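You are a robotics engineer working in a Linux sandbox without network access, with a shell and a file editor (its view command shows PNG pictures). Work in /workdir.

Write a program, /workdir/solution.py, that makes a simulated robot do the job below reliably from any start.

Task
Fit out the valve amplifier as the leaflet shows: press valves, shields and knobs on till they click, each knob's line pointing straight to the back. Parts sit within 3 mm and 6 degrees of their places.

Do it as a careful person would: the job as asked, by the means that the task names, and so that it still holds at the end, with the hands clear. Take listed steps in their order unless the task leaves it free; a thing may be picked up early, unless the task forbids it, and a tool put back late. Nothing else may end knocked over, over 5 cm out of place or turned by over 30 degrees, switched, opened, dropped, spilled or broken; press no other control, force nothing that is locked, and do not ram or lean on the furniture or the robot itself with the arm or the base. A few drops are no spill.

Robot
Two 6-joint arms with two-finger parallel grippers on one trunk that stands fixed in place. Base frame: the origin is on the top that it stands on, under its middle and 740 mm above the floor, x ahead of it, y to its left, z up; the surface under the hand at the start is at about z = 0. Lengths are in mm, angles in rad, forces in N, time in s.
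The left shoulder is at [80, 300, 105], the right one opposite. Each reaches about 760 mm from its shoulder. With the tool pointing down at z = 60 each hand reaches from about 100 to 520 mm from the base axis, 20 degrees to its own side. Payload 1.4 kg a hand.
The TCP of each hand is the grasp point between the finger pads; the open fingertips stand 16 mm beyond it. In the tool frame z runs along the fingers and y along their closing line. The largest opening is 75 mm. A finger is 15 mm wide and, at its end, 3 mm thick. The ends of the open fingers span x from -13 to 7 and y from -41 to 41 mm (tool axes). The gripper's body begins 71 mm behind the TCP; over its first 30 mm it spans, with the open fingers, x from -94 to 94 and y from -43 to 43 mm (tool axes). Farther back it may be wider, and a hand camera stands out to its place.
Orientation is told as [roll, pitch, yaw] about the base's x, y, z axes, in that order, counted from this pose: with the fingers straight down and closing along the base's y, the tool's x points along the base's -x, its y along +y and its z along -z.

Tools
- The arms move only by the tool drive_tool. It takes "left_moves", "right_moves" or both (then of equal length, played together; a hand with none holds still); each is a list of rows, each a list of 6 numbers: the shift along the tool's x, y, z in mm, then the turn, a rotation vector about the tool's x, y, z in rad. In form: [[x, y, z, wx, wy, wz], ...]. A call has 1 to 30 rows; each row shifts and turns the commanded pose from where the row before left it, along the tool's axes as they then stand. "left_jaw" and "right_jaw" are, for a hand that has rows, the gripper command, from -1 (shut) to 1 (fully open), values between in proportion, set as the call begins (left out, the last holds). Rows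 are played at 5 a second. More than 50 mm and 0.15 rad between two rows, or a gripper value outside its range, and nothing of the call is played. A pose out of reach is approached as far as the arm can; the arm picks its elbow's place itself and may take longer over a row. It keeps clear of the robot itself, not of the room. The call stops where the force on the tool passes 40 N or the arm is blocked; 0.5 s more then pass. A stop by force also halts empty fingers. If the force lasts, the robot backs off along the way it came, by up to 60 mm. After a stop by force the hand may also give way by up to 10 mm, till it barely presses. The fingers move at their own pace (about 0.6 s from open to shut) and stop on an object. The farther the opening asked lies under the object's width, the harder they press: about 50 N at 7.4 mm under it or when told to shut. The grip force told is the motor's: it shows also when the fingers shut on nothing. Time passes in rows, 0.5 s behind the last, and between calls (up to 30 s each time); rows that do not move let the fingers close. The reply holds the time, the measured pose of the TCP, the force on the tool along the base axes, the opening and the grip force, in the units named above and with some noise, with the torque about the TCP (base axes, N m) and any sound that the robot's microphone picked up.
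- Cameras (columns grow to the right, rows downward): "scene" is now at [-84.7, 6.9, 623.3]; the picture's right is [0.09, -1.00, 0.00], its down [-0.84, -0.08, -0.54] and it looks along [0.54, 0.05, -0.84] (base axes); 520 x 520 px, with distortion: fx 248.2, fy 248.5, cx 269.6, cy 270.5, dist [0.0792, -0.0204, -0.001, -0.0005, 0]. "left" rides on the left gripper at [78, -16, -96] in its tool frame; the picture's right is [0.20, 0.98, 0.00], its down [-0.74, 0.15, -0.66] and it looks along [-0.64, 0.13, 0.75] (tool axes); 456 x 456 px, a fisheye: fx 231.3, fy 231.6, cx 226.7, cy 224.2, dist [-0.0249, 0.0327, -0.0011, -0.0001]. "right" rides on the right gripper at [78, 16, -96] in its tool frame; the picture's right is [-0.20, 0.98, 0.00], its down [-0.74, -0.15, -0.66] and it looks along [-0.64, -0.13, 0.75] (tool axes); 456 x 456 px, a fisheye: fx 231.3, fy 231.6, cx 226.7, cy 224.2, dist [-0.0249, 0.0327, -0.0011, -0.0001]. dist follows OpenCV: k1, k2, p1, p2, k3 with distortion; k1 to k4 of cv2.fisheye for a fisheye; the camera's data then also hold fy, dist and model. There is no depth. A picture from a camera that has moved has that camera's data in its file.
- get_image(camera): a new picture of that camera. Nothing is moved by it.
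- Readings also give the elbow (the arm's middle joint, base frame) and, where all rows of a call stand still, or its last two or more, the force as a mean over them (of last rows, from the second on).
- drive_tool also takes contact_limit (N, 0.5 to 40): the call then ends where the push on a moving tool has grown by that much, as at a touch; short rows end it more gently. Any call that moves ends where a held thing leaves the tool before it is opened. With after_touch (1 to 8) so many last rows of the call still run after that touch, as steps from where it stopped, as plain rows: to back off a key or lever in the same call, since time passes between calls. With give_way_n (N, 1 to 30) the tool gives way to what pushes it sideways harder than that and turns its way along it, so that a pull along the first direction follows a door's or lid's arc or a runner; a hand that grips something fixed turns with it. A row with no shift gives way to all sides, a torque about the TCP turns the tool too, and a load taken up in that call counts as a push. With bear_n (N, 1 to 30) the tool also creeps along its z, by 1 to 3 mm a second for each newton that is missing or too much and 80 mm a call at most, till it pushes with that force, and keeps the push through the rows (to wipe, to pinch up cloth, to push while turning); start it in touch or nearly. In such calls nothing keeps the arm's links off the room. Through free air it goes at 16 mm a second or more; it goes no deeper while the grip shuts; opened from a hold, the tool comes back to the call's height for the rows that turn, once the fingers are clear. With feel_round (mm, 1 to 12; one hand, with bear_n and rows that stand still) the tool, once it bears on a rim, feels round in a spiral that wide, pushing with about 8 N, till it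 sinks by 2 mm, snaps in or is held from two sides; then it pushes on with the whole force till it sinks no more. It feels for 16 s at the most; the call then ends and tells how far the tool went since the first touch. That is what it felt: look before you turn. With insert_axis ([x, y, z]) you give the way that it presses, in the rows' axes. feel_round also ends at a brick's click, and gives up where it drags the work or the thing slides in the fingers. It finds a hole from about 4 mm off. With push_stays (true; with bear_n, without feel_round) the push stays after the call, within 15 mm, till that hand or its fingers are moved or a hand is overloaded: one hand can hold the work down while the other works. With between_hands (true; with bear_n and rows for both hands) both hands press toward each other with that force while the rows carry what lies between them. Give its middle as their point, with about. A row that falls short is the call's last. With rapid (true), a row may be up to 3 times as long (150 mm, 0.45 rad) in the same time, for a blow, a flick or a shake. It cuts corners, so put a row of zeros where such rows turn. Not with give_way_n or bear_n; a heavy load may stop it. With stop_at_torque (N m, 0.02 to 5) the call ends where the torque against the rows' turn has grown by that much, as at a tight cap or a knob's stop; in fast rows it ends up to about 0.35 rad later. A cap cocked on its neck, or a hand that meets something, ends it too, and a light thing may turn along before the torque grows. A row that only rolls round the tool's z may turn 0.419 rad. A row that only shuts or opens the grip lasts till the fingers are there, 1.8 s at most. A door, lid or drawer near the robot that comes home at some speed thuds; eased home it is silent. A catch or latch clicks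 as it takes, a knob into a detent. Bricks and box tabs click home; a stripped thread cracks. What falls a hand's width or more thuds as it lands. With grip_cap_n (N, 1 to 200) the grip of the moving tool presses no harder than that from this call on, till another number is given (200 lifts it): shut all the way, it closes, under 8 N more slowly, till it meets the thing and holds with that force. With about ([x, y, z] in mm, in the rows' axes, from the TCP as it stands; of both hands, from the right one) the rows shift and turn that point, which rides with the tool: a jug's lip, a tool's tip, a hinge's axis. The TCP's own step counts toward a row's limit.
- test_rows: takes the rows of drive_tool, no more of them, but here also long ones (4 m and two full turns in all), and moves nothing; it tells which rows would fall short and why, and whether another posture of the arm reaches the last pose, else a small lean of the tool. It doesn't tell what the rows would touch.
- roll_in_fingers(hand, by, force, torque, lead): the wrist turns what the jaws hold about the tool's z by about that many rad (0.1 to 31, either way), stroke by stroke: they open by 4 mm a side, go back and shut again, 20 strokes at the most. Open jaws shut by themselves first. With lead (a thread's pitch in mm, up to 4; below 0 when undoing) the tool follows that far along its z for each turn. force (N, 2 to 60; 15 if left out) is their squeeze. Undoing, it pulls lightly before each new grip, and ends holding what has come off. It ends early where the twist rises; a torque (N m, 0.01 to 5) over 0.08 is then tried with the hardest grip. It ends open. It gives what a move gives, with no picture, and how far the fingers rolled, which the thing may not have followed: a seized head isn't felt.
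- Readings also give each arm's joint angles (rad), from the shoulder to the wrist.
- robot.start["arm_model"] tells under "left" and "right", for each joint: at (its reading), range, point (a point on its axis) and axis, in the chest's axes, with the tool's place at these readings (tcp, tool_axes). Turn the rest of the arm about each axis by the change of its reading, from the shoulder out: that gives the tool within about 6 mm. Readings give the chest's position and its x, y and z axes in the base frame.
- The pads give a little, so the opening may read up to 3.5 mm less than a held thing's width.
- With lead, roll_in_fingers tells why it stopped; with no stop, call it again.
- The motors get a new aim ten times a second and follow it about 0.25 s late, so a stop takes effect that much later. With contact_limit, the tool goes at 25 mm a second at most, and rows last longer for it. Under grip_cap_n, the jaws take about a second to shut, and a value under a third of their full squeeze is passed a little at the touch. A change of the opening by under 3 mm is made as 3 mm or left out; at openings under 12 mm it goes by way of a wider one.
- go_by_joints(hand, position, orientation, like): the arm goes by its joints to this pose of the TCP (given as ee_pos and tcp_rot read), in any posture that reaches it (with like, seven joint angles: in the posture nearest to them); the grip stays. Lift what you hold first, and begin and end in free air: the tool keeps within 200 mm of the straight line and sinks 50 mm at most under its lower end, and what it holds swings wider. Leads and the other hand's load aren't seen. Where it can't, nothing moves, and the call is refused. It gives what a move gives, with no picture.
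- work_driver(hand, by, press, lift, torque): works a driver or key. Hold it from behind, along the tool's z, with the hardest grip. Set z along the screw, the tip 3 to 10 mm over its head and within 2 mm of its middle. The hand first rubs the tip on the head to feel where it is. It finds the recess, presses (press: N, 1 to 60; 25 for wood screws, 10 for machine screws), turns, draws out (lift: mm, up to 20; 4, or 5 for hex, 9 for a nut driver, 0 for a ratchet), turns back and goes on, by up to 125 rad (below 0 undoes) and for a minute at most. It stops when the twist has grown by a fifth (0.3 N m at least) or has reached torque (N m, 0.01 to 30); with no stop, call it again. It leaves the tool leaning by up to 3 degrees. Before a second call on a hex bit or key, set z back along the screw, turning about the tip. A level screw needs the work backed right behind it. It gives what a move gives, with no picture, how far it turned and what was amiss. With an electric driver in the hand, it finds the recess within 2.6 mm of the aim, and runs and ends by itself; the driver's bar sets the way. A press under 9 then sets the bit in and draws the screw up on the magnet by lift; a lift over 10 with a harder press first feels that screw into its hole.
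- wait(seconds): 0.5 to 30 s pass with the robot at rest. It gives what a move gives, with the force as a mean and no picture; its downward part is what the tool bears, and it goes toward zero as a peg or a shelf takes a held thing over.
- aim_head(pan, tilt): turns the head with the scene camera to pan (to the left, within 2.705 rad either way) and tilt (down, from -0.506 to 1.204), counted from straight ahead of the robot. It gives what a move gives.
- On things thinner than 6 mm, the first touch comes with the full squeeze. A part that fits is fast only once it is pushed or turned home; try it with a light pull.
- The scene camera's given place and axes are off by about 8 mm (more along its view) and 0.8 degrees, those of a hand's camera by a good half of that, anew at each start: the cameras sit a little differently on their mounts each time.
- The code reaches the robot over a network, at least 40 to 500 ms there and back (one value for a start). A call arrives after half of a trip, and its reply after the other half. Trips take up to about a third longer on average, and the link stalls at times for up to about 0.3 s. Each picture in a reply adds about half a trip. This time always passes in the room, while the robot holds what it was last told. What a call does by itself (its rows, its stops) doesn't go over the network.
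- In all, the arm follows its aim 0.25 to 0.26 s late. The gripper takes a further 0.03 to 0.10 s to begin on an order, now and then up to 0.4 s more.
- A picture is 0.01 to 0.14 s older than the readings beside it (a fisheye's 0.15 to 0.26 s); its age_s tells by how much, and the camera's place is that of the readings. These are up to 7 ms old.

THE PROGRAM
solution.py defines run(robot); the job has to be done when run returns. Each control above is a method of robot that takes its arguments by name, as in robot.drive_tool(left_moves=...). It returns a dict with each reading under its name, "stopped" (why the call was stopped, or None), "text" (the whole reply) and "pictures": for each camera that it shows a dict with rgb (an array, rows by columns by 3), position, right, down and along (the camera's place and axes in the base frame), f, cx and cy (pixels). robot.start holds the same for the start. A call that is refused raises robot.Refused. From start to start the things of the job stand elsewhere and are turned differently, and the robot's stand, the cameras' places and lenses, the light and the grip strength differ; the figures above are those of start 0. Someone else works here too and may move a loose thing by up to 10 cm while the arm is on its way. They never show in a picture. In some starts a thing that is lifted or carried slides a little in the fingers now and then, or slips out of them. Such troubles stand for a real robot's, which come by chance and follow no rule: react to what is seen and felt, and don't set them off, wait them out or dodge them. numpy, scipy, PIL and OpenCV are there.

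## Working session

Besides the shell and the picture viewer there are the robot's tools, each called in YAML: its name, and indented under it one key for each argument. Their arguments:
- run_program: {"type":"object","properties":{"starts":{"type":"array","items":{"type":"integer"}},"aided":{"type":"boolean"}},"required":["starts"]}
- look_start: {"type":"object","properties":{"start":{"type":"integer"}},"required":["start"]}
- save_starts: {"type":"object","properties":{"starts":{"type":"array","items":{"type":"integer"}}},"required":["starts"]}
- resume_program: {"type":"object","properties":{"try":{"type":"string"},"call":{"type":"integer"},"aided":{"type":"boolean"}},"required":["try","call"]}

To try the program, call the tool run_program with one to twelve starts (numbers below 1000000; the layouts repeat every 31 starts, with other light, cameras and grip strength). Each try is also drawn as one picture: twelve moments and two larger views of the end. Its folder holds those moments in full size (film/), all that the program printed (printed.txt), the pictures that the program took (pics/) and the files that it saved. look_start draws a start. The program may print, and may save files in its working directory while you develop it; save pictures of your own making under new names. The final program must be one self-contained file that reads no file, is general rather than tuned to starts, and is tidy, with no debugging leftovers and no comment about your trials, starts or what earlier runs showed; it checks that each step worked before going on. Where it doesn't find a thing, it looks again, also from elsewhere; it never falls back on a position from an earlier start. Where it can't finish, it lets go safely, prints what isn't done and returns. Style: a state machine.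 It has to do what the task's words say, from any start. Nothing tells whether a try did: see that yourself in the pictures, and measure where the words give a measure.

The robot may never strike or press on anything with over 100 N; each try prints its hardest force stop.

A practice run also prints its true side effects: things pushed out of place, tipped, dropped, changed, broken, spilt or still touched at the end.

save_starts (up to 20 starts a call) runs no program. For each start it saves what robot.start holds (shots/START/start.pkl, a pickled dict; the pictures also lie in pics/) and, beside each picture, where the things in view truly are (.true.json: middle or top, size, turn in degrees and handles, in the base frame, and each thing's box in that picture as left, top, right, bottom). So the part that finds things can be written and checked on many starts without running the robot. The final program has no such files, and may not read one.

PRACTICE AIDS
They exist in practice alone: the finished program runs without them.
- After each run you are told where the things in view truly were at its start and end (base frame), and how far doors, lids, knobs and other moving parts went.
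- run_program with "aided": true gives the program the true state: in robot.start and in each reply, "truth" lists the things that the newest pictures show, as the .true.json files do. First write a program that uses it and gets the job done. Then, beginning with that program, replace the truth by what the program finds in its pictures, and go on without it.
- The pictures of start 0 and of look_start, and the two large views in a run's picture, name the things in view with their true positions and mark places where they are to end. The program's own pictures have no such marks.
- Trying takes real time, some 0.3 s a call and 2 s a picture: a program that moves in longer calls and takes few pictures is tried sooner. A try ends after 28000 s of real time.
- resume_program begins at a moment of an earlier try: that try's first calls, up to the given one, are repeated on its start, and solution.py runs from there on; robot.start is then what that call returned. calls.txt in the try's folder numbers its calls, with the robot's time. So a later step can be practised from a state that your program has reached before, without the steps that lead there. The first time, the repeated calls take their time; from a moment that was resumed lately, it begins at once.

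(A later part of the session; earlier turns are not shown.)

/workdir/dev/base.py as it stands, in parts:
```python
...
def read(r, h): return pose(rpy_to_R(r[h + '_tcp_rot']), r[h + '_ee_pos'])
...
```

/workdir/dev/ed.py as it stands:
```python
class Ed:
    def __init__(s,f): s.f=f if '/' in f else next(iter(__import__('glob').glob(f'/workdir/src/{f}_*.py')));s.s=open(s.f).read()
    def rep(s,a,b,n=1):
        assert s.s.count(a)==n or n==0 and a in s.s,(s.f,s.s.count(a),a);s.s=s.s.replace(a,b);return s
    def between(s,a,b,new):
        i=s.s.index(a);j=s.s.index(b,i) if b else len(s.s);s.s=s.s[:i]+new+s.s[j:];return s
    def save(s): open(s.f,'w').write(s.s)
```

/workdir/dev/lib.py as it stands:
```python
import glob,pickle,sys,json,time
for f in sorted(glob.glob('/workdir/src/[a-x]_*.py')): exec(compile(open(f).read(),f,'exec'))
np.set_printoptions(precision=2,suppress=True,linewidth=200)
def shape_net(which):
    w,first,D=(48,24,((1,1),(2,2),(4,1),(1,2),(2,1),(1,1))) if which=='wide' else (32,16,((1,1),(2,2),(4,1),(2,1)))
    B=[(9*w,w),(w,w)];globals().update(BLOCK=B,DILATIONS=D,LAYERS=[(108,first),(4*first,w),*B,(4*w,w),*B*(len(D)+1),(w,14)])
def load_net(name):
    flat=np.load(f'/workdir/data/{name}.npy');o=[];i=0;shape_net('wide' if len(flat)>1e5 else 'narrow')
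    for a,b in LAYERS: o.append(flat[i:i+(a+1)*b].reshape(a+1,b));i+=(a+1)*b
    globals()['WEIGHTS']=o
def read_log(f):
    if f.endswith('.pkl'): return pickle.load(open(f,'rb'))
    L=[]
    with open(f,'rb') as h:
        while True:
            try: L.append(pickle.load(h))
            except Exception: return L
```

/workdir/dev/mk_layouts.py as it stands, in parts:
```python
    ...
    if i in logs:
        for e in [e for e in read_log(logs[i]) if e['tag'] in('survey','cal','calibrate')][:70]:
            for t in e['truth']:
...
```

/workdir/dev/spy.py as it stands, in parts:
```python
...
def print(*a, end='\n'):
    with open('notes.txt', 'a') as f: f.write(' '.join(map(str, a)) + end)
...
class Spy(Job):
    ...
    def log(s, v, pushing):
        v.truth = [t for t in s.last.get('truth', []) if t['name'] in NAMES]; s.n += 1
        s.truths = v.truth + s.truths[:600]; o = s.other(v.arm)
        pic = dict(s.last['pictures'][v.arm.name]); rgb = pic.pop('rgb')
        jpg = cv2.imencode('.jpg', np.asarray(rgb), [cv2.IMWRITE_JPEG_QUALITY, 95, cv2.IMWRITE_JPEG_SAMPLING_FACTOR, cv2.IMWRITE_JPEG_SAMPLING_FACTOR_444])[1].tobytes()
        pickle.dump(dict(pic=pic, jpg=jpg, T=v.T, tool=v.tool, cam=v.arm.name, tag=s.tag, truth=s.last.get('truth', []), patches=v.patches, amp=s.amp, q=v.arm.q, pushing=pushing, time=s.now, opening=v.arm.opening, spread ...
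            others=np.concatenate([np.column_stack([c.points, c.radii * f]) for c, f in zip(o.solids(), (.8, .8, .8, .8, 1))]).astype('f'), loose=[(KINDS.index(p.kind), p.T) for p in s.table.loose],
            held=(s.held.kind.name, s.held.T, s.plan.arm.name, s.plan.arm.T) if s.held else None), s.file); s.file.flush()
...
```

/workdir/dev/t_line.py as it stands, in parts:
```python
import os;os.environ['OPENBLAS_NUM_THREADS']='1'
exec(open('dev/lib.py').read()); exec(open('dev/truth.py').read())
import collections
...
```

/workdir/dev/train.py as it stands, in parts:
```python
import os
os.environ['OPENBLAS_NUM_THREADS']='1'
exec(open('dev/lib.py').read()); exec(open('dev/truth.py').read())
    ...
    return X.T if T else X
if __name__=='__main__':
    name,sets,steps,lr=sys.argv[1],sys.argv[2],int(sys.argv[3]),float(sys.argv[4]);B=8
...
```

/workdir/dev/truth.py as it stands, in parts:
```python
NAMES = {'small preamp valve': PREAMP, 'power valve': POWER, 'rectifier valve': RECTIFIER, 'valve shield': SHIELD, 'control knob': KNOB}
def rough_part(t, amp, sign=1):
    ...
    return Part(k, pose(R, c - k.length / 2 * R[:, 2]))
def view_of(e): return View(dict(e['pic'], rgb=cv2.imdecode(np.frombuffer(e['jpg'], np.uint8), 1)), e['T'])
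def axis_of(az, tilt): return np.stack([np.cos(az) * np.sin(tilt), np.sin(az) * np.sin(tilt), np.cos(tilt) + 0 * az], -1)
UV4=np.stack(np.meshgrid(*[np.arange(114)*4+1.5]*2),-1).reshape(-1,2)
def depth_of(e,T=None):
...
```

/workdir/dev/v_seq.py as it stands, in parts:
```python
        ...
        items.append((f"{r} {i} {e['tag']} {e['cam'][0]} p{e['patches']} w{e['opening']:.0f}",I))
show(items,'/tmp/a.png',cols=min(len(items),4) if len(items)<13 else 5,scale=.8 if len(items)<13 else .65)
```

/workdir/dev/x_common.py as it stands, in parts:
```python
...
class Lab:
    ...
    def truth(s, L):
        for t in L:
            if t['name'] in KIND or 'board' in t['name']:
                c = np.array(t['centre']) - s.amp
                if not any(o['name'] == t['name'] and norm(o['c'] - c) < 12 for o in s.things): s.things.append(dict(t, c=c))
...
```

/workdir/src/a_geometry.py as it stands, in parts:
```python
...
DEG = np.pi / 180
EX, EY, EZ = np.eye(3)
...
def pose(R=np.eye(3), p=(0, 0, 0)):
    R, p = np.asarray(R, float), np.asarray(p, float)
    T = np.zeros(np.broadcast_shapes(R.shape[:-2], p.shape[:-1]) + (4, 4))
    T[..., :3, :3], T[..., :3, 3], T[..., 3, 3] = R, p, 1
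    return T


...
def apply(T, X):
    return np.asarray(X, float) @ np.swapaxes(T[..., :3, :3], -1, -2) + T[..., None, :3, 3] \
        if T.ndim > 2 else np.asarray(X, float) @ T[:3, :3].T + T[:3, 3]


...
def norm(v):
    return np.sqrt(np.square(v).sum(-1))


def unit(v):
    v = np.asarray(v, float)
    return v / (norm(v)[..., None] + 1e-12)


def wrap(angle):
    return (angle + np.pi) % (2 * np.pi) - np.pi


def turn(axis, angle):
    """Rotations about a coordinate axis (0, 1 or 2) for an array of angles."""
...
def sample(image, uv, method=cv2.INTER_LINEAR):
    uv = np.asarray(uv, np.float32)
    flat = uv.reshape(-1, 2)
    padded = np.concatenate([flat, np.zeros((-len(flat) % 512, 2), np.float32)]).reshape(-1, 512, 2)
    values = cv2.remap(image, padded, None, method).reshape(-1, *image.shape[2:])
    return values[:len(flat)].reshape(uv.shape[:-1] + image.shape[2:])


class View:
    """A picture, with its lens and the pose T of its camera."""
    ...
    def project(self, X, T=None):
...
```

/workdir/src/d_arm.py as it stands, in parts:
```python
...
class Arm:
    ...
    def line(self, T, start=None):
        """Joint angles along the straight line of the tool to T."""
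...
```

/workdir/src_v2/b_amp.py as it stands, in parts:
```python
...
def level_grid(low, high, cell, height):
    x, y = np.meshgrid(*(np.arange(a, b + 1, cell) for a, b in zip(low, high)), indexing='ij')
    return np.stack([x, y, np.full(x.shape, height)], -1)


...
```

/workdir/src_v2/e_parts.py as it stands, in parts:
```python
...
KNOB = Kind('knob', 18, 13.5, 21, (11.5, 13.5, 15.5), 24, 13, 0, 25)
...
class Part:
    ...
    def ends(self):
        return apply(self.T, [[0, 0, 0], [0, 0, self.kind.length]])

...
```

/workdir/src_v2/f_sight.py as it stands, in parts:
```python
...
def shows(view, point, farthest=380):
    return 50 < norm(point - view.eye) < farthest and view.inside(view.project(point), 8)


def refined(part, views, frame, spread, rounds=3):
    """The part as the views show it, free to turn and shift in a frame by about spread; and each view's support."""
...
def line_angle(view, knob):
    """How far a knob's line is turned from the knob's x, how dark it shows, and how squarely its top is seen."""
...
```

```bash
cd /workdir && python3 - <<'E'
exec(open('dev/ed.py').read())
Ed('dev/truth.py').rep("def view_of(e): return View(dict(e['pic'], rgb=cv2.imdecode(np.frombuffer(e['jpg'], np.uint8), 1)), e['T'])",
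"def view_of(e):\n    v = View(dict(e['pic'], rgb=cv2.imdecode(np.frombuffer(e['jpg'], np.uint8), 1)), e['T']); v.tool, v.patches = e['tool'], e['patches']\n    v.doubt = .35 if v.patches >= 8 else .7 if v.patches >= 5 else 3. if e['pushing'] else 1.4; return v").save()
E
time python3 dev/t_line.py 'data/02[012]_*'
```

```text
table 0.3 125 read 35 wrong 4 median 0.0 abs50/90/97 [ 2.5  11.9  92.39] dark right [0.13 0.21] dark wrong [0.08 0.23]
table 0.5 89 read 84 wrong 1 median 0.0 abs50/90/97 [1.   3.5  5.25] dark right [0.28 0.66] dark wrong [0.09 0.3 ]
table 0.7 227 read 218 wrong 0 median 0.0 abs50/90/97 [1. 2. 3.] dark right [0.48 1.14] dark wrong [0.05 0.14]
own 0.3 54 read 54 wrong 0 median 0.5 abs50/90/97 [1.5 3.  4. ] dark right [0.44 0.69] dark wrong 
own 0.5 70 read 70 wrong 0 median 0.0 abs50/90/97 [1.5  5.   6.46] dark right [0.46 0.8 ] dark wrong 
own 0.7 33 read 33 wrong 0 median -0.5 abs50/90/97 [1.  3.2 5. ] dark right [0.57 1.03] dark wrong 
watch 0.3 15 read 4 wrong 3 median 115.5 abs50/90/97 [115.5  132.3  134.19] dark right [0.1  0.11] dark wrong [0.09 0.37]
watch 0.5 16 read 5 wrong 1 median -1.5 abs50/90/97 [ 2.   11.7  15.06] dark right [0.11 0.24] dark wrong [0.14 0.21]
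watch 0.7 9 read 6 wrong 1 median -1.5 abs50/90/97 [  2.    75.25 125.82] dark right [0.46 0.56] dark wrong [0.07 0.24]
seat 0.3 27 read 24 wrong 1 median 2.0 abs50/90/97 [ 2.5   7.5  48.47] dark right [0.14 0.6 ] dark wrong [0.49 0.89]
seat 0.5 35 read 35 wrong 3 median -0.5 abs50/90/97 [ 1.    8.8  98.39] dark right [0.31 0.76] dark wrong [0.68 0.72]
seat 0.7 38 read 37 wrong 2 median 0.0 abs50/90/97 [ 0.5  2.7 85.8] dark right [0.44 0.97] dark wrong [0.42 0.49]
real	0m58.745s
user	0m55.755s
sys	0m3.460s
```

```bash
cd /workdir && cat > /tmp/vk.py <<'E'
exec(open('dev/lib.py').read()); exec(open('dev/truth.py').read())
rng=np.random.default_rng(1);tiles=[]
for f in sorted(glob.glob('data/02[012]_*')):
    n=0
    for e in read_log(f):
        if not(e['held'] and e['held'][0]=='knob' and e['cam']==e['held'][2] and e['tag'] in('align','release')) or rng.random()<.6 or n>3: continue
        for t in e['truth']:
            c=np.array(t['centre'])-e['amp']
            if t['name']=='control knob' and norm(apply(e['held'][3],Part(KNOB,e['held'][1]).centre)-c)<10:
                v=view_of(e);k=Part(KNOB,pose(turn(2,(t['yaw']+90)*DEG),c-9*EZ));a,d,fa=line_angle(v,k);n+=1
                u=v.project(c+3*EZ).round().astype(int);im=cv2.resize(cv2.getRectSubPix(v.rgb,(64,64),(float(u[0]),float(u[1]))),None,fx=3,fy=3,interpolation=cv2.INTER_CUBIC)
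                g=level_grid((-12,-12),(11,11),.125,18)[:192,:192];top=sample(v.rgb,v.project(apply(k.T,g*[-1,-1,1])),cv2.INTER_CUBIC);top=np.pad(top,((0,192-top.shape[0]),(0,192-top.shape[1]),(0,0)))
                im=np.vstack([im,top]).copy();cv2.putText(im,f"{a/DEG:.1f} f{fa:.2f} t{t['tilt']}",(2,14),0,.5,(255,255,0),1);tiles.append(im)
tiles=tiles[:16];tiles+=[0*tiles[0]]*(16-len(tiles))
cv2.imwrite('/tmp/a.png',np.vstack([np.hstack(tiles[i:i+8]) for i in(0,8)])[...,::-1])
E
python3 /tmp/vk.py
```

```text
(no output)
```

View /tmp/a.png

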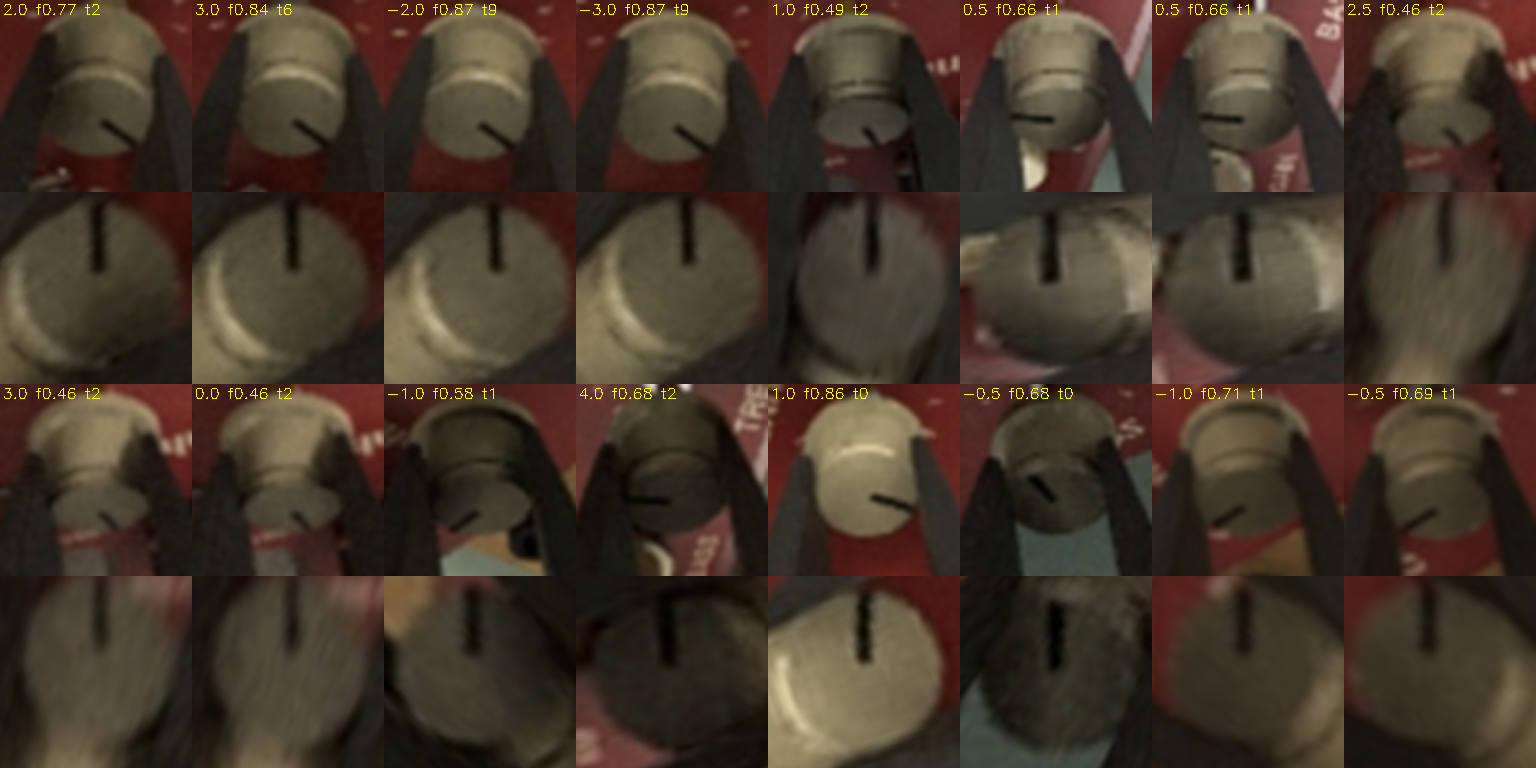

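```bash
cd /workdir && cat > dev/t_line.py <<'E'
import os;os.environ['OPENBLAS_NUM_THREADS']='1'
exec(open('dev/lib.py').read()); exec(open('dev/truth.py').read())
S=[];rng=np.random.default_rng(0)
for f in sorted(glob.glob(sys.argv[1])):
    before=None
    for e in read_log(f):
        K=[t for t in e['truth'] if t['name']=='control knob' and t['tilt']<=3]
        if not K or e['tag'] in('cal','calibrate') or (e['tag']=='survey' and rng.random()<.85): continue
        v=None
        if e['tag']=='pick': before=K
        for t in K:
            c=np.array(t['centre'])-e['amp'];held=e['held'] and e['held'][0]=='knob' and norm(apply(e['held'][3],Part(KNOB,e['held'][1]).centre)-c)<10
            if held and before and e['tag']=='lift':
                b=min(before,key=lambda b:norm(np.subtract(b['centre'],t['centre'])));print(int(t['yaw']-b['yaw']),f"(t{t['tilt']})",end=' ');before=None
            if not held and (norm(c-e['T'][:3,3])>240 or rng.random()<.7 or t['tilt']>0): continue
            v=v or view_of(e)
            if not shows(v,c) or (c[2]>50 and e['patches']<5 and not held) or unit(v.eye-c)[2]<.4: continue
            k=Part(KNOB,pose(turn(2,(t['yaw']+90)*DEG),c-9*EZ))
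            if e['patches']<8: k=refined(k,[v],pose(p=c),(.1,.1,.1,3,3,.3),1)[0]
            g=('own' if e['cam']==e['held'][2] else 'watch') if held else 'seat' if c[2]>50 and abs(c[0]+60)<3 else 'table'
            u=(v.project(k.ends[1])-32).round().astype(int).clip(0,456-64);S.append((g,dict(e['pic'],rgb=v.rgb[u[1]:u[1]+64,u[0]:u[0]+64].copy(),cx=e['pic']['cx']-u[0],cy=e['pic']['cy']-u[1]),v.T,k.T,t['tilt'],f[-8:-4]))
pickle.dump(S,open('/tmp/line.pkl','wb'))
E
time python3 dev/t_line.py 'data/0*_start*'
cat > dev/t_line2.py <<'E'
import os;os.environ['OPENBLAS_NUM_THREADS']='1'
exec(open('dev/lib.py').read())
import collections
S=pickle.load(open('/tmp/line.pkl','rb'))
def report(fn):
    R=collections.defaultdict(list);rng=np.random.default_rng(0);t0=time.time()
    for g,pic,T,kT,tilt,_ in S:
        v=View(pic,T);off=rng.uniform(-3,3);k=Part(KNOB,kT@pose(turn(2,off*DEG)))
        a,d,fa=fn(v,k);R[g if g!='own' else 'own%d'%(tilt>1)].append((a/DEG+off,d,fa,norm(k.centre-v.eye)))
    for g,L in sorted(R.items()):
        L=np.array(L);o=g
        for lo,hi in((.4,.6),(.6,.8),(.8,1)):
            M=L[(L[:,2]>lo)&(L[:,2]<=hi)];ok=M[M[:,1]>.25];good=ok[np.abs(ok[:,0])<12]
            if len(good)>3: o+=f' | {lo} {len(ok)}/{len(M)} bad {len(ok)-len(good)} {np.percentile(np.abs(good[:,0]),[50,90,98]).round(1)}'
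        print(o)
    print(time.time()-t0)
if __name__=='__main__' and len(sys.argv)<2: report(line_angle)
E
python3 dev/t_line2.py
```

```text
0 (t1) 0 (t0) 0 (t0) 0 (t0) 0 (t1) -1 (t1) 0 (t1) 0 (t1) 0 (t0) 0 (t1) -1 (t0) 0 (t0) 0 (t1) -2 (t2) -1 (t1) 1 (t1) 0 (t0) 0 (t0) 0 (t0) 0 (t0) 0 (t1) -1 (t0) 0 (t1) 0 (t0) 0 (t1) 0 (t0) 0 (t1) 1 (t1) own0 | 0.4 130/131 bad 0 [1.4 3.6 5.3] | 0.6 61/61 bad 1 [1.  3.5 5. ] | 0.8 38/38 bad 0 [1.  1.8 2.7]
own1 | 0.4 48/48 bad 0 [1.8 5.  7.3] | 0.6 18/18 bad 0 [1.6 3.4 5.3] | 0.8 19/19 bad 0 [0.9 3.2 3.7]
seat | 0.4 75/80 bad 4 [1.6 5.3 9.2] | 0.6 48/54 bad 3 [0.7 2.3 3.7] | 0.8 58/58 bad 1 [0.7 1.9 2.5]
table | 0.4 90/215 bad 4 [1.1 4.7 7.1] | 0.6 180/186 bad 6 [0.8 2.7 6.2] | 0.8 256/265 bad 2 [0.8 1.9 3.4]
watch | 0.6 27/34 bad 4 [0.6 1.7 2.3] | 0.8 4/5 bad 0 [1.6 2.7 2.9]
75.63411283493042
real	0m12.303s
user	0m11.264s
sys	0m0.642s
```

```bash
cd /workdir && cat > dev/t_line3.py <<'E'
exec(open('dev/t_line2.py').read())
def make(lo=.9,hi=9.2,flank=1.9,power=1,sig=.9,meth=cv2.INTER_CUBIC):
  def line_angle(view, knob):
    grey = view.rgb.mean(2, dtype=np.float32) + 6
    def strips(angle, centre, along, across):
        axes = knob.T[:3, :3] @ turn(2, np.asarray(angle))[..., None, None, :, :]
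        return sample(grey, view.project(centre + axes[..., 0] * along[:, None, None] + axes[..., 1] * across[:, None]), meth)
    angles, across = np.arange(-180, 180, 5) * DEG, np.arange(-3.5, 3.6, 0.5)
    seen = np.log(strips(angles, knob.ends[1], np.arange(2.5, 8.6, 0.75), across).clip(1))
    darkness = (np.minimum(seen[..., :-8], seen[..., 8:]) - (seen[..., 3:-5] + 2 * seen[..., 4:-4] + seen[..., 5:-3]) / 4).mean(1)
    k, j = np.unravel_index(darkness.argmax(), darkness.shape)
    angle, centre = angles[k], knob.ends[1] + knob.T[:3, :3] @ turn(2, angles[k]) @ EY * across[j + 4]
    along, across = np.arange(0, 11, 0.25), np.linspace(-flank, flank, 21)
    for _ in range(5):
        seen = strips(angle, centre, along, across)
        sides = seen[:, [0, -1]]
        dark = 1 - seen / np.linspace(*sides.T, 21).T
        window = np.exp(-np.square(across / sig) / 2)
        mass = dark @ window
        typical = np.median(mass[10:35])
        good = (mass > 0.6 * typical) & (np.abs(np.log(sides.clip(1) / np.median(sides[10:35], 0))).max(1) < hi)
        weight = cv2.erode(good.astype('u1'), np.ones((lo, 1)), borderValue=0)[:, 0] * 1.0
        weight = np.convolve(weight, np.ones(3) / 3, 'same') + 1e-6
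        slope, shift = np.polyfit(along, (dark @ (window * across) / max(typical, .1) * power).clip(-1, 1), 1, w=np.sqrt(weight))
        centre, angle = centre + knob.T[:3, :3] @ turn(2, angle) @ EY * shift, angle + slope
    return wrap(angle), darkness.max(), unit(view.eye - knob.ends[1]) @ knob.axis
  return line_angle
for a in [dict(lo=5,hi=.3,power=1.5),dict(lo=7,hi=.3,power=1.5),dict(lo=5,hi=.3,power=1.5,flank=2.3),dict(lo=3,hi=.2,power=1.5),dict(lo=5,hi=.3,power=2,sig=.6)]: print(a);report(make(**a))
E
python3 dev/t_line3.py x
```

```text
{'lo': 5, 'hi': 0.3, 'power': 1.5}
own0 | 0.4 131/131 bad 0 [0.8 1.9 2.9] | 0.6 61/61 bad 0 [0.9 2.5 7.2] | 0.8 38/38 bad 0 [0.4 1.1 2.5]
own1 | 0.4 48/48 bad 0 [1.7 4.3 5.5] | 0.6 18/18 bad 0 [1.6 3.5 4.7] | 0.8 19/19 bad 0 [0.4 1.3 1.4]
seat | 0.4 72/80 bad 1 [0.6 2.9 4.6] | 0.6 45/54 bad 0 [0.8 1.9 2.3] | 0.8 57/58 bad 2 [0.5 1.3 1.5]
table | 0.4 88/215 bad 0 [0.9 3.5 6.4] | 0.6 178/186 bad 3 [0.6 1.7 3.3] | 0.8 254/265 bad 0 [0.4 1.1 2. ]
watch | 0.4 5/38 bad 0 [3.8 4.9 5.3] | 0.6 25/34 bad 2 [0.6 1.4 1.9] | 0.8 4/5 bad 0 [0.9 1.5 1.7]
4.263789653778076
{'lo': 7, 'hi': 0.3, 'power': 1.5}
own0 | 0.4 131/131 bad 0 [0.9 2.  2.7] | 0.6 61/61 bad 0 [0.9 2.6 9. ] | 0.8 38/38 bad 0 [0.3 1.1 2. ]
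own1 | 0.4 48/48 bad 0 [1.7 4.5 5.1] | 0.6 18/18 bad 0 [1.5 3.5 4.7] | 0.8 19/19 bad 0 [0.6 1.2 1.4]
seat | 0.4 72/80 bad 1 [0.6 2.5 4.9] | 0.6 45/54 bad 0 [0.8 1.8 2.3] | 0.8 57/58 bad 2 [0.6 1.2 1.6]
table | 0.4 88/215 bad 0 [0.9 3.9 6. ] | 0.6 178/186 bad 4 [0.6 1.6 3. ] | 0.8 254/265 bad 0 [0.4 1.1 2.1]
watch | 0.4 5/38 bad 1 [3.5 4.  4.2] | 0.6 25/34 bad 3 [0.7 1.6 2. ] | 0.8 4/5 bad 0 [0.9 1.5 1.7]
3.4178452491760254
{'lo': 5, 'hi': 0.3, 'power': 1.5, 'flank': 2.3}
own0 | 0.4 131/131 bad 0 [0.7 1.9 2.6] | 0.6 61/61 bad 0 [0.9 2.4 8.2] | 0.8 38/38 bad 0 [0.5 1.  2.8]
own1 | 0.4 48/48 bad 0 [1.2 4.2 5.2] | 0.6 18/18 bad 0 [1.1 3.7 5.3] | 0.8 19/19 bad 0 [0.4 1.2 1.5]
seat | 0.4 72/80 bad 1 [0.7 2.7 3.8] | 0.6 45/54 bad 0 [0.8 1.8 2.3] | 0.8 57/58 bad 2 [0.5 1.2 1.5]
table | 0.4 88/215 bad 0 [0.9 3.1 6.1] | 0.6 178/186 bad 4 [0.6 1.7 2.4] | 0.8 254/265 bad 0 [0.4 1.  1.8]
watch | 0.4 5/38 bad 1 [3.7 3.8 3.8] | 0.6 25/34 bad 0 [0.6 1.8 6.4] | 0.8 4/5 bad 0 [0.8 1.7 1.9]
3.6491215229034424
{'lo': 3, 'hi': 0.2, 'power': 1.5}
own0 | 0.4 131/131 bad 0 [1.  2.  3.5] | 0.6 61/61 bad 0 [0.9 3.3 9.3] | 0.8 38/38 bad 0 [0.5 1.6 6.2]
own1 | 0.4 48/48 bad 0 [1.2 4.3 5.6] | 0.6 18/18 bad 0 [1.6 3.8 4.4] | 0.8 19/19 bad 0 [0.5 1.3 1.5]
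seat | 0.4 72/80 bad 1 [0.8 3.6 4.4] | 0.6 45/54 bad 0 [0.8 1.9 2.2] | 0.8 57/58 bad 2 [0.5 1.3 1.5]
table | 0.4 88/215 bad 1 [1.  3.2 6.8] | 0.6 178/186 bad 3 [0.6 1.8 3.2] | 0.8 254/265 bad 0 [0.4 1.  1.7]
watch | 0.4 5/38 bad 0 [ 3.7  8.4 10.7] | 0.6 25/34 bad 1 [0.6 2.  7.9] | 0.8 4/5 bad 0 [0.8 1.5 1.7]
3.574540138244629
{'lo': 5, 'hi': 0.3, 'power': 2, 'sig': 0.6}
own0 | 0.4 131/131 bad 0 [0.8 2.  3. ] | 0.6 61/61 bad 0 [0.8 2.6 6.5] | 0.8 38/38 bad 0 [0.4 1.  2.3]
own1 | 0.4 48/48 bad 0 [1.7 4.3 5.4] | 0.6 18/18 bad 0 [1.6 3.7 4.3] | 0.8 19/19 bad 0 [0.5 1.1 1.4]
seat | 0.4 72/80 bad 1 [0.8 3.  4.6] | 0.6 45/54 bad 0 [0.9 1.9 2.3] | 0.8 57/58 bad 2 [0.6 1.2 1.5]
table | 0.4 88/215 bad 0 [1.  3.5 6.2] | 0.6 178/186 bad 3 [0.6 1.8 3.2] | 0.8 254/265 bad 0 [0.4 1.1 1.9]
watch | 0.4 5/38 bad 0 [3.8 4.8 5.2] | 0.6 25/34 bad 2 [0.5 1.4 2. ] | 0.8 4/5 bad 0 [0.8 1.4 1.6]
3.55090069770813/workdir/dev/t_line3.py:17: RuntimeWarning: divide by zero encountered in divide
  dark = 1 - seen / np.linspace(*sides.T, 21).T
/workdir/dev/t_line3.py:17: RuntimeWarning: invalid value encountered in divide
  dark = 1 - seen / np.linspace(*sides.T, 21).T
/workdir/dev/t_line3.py:21: RuntimeWarning: divide by zero encountered in divide
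  good = (mass > 0.6 * typical) & (np.abs(np.log(sides.clip(1) / np.median(sides[10:35], 0))).max(1) < hi)
```

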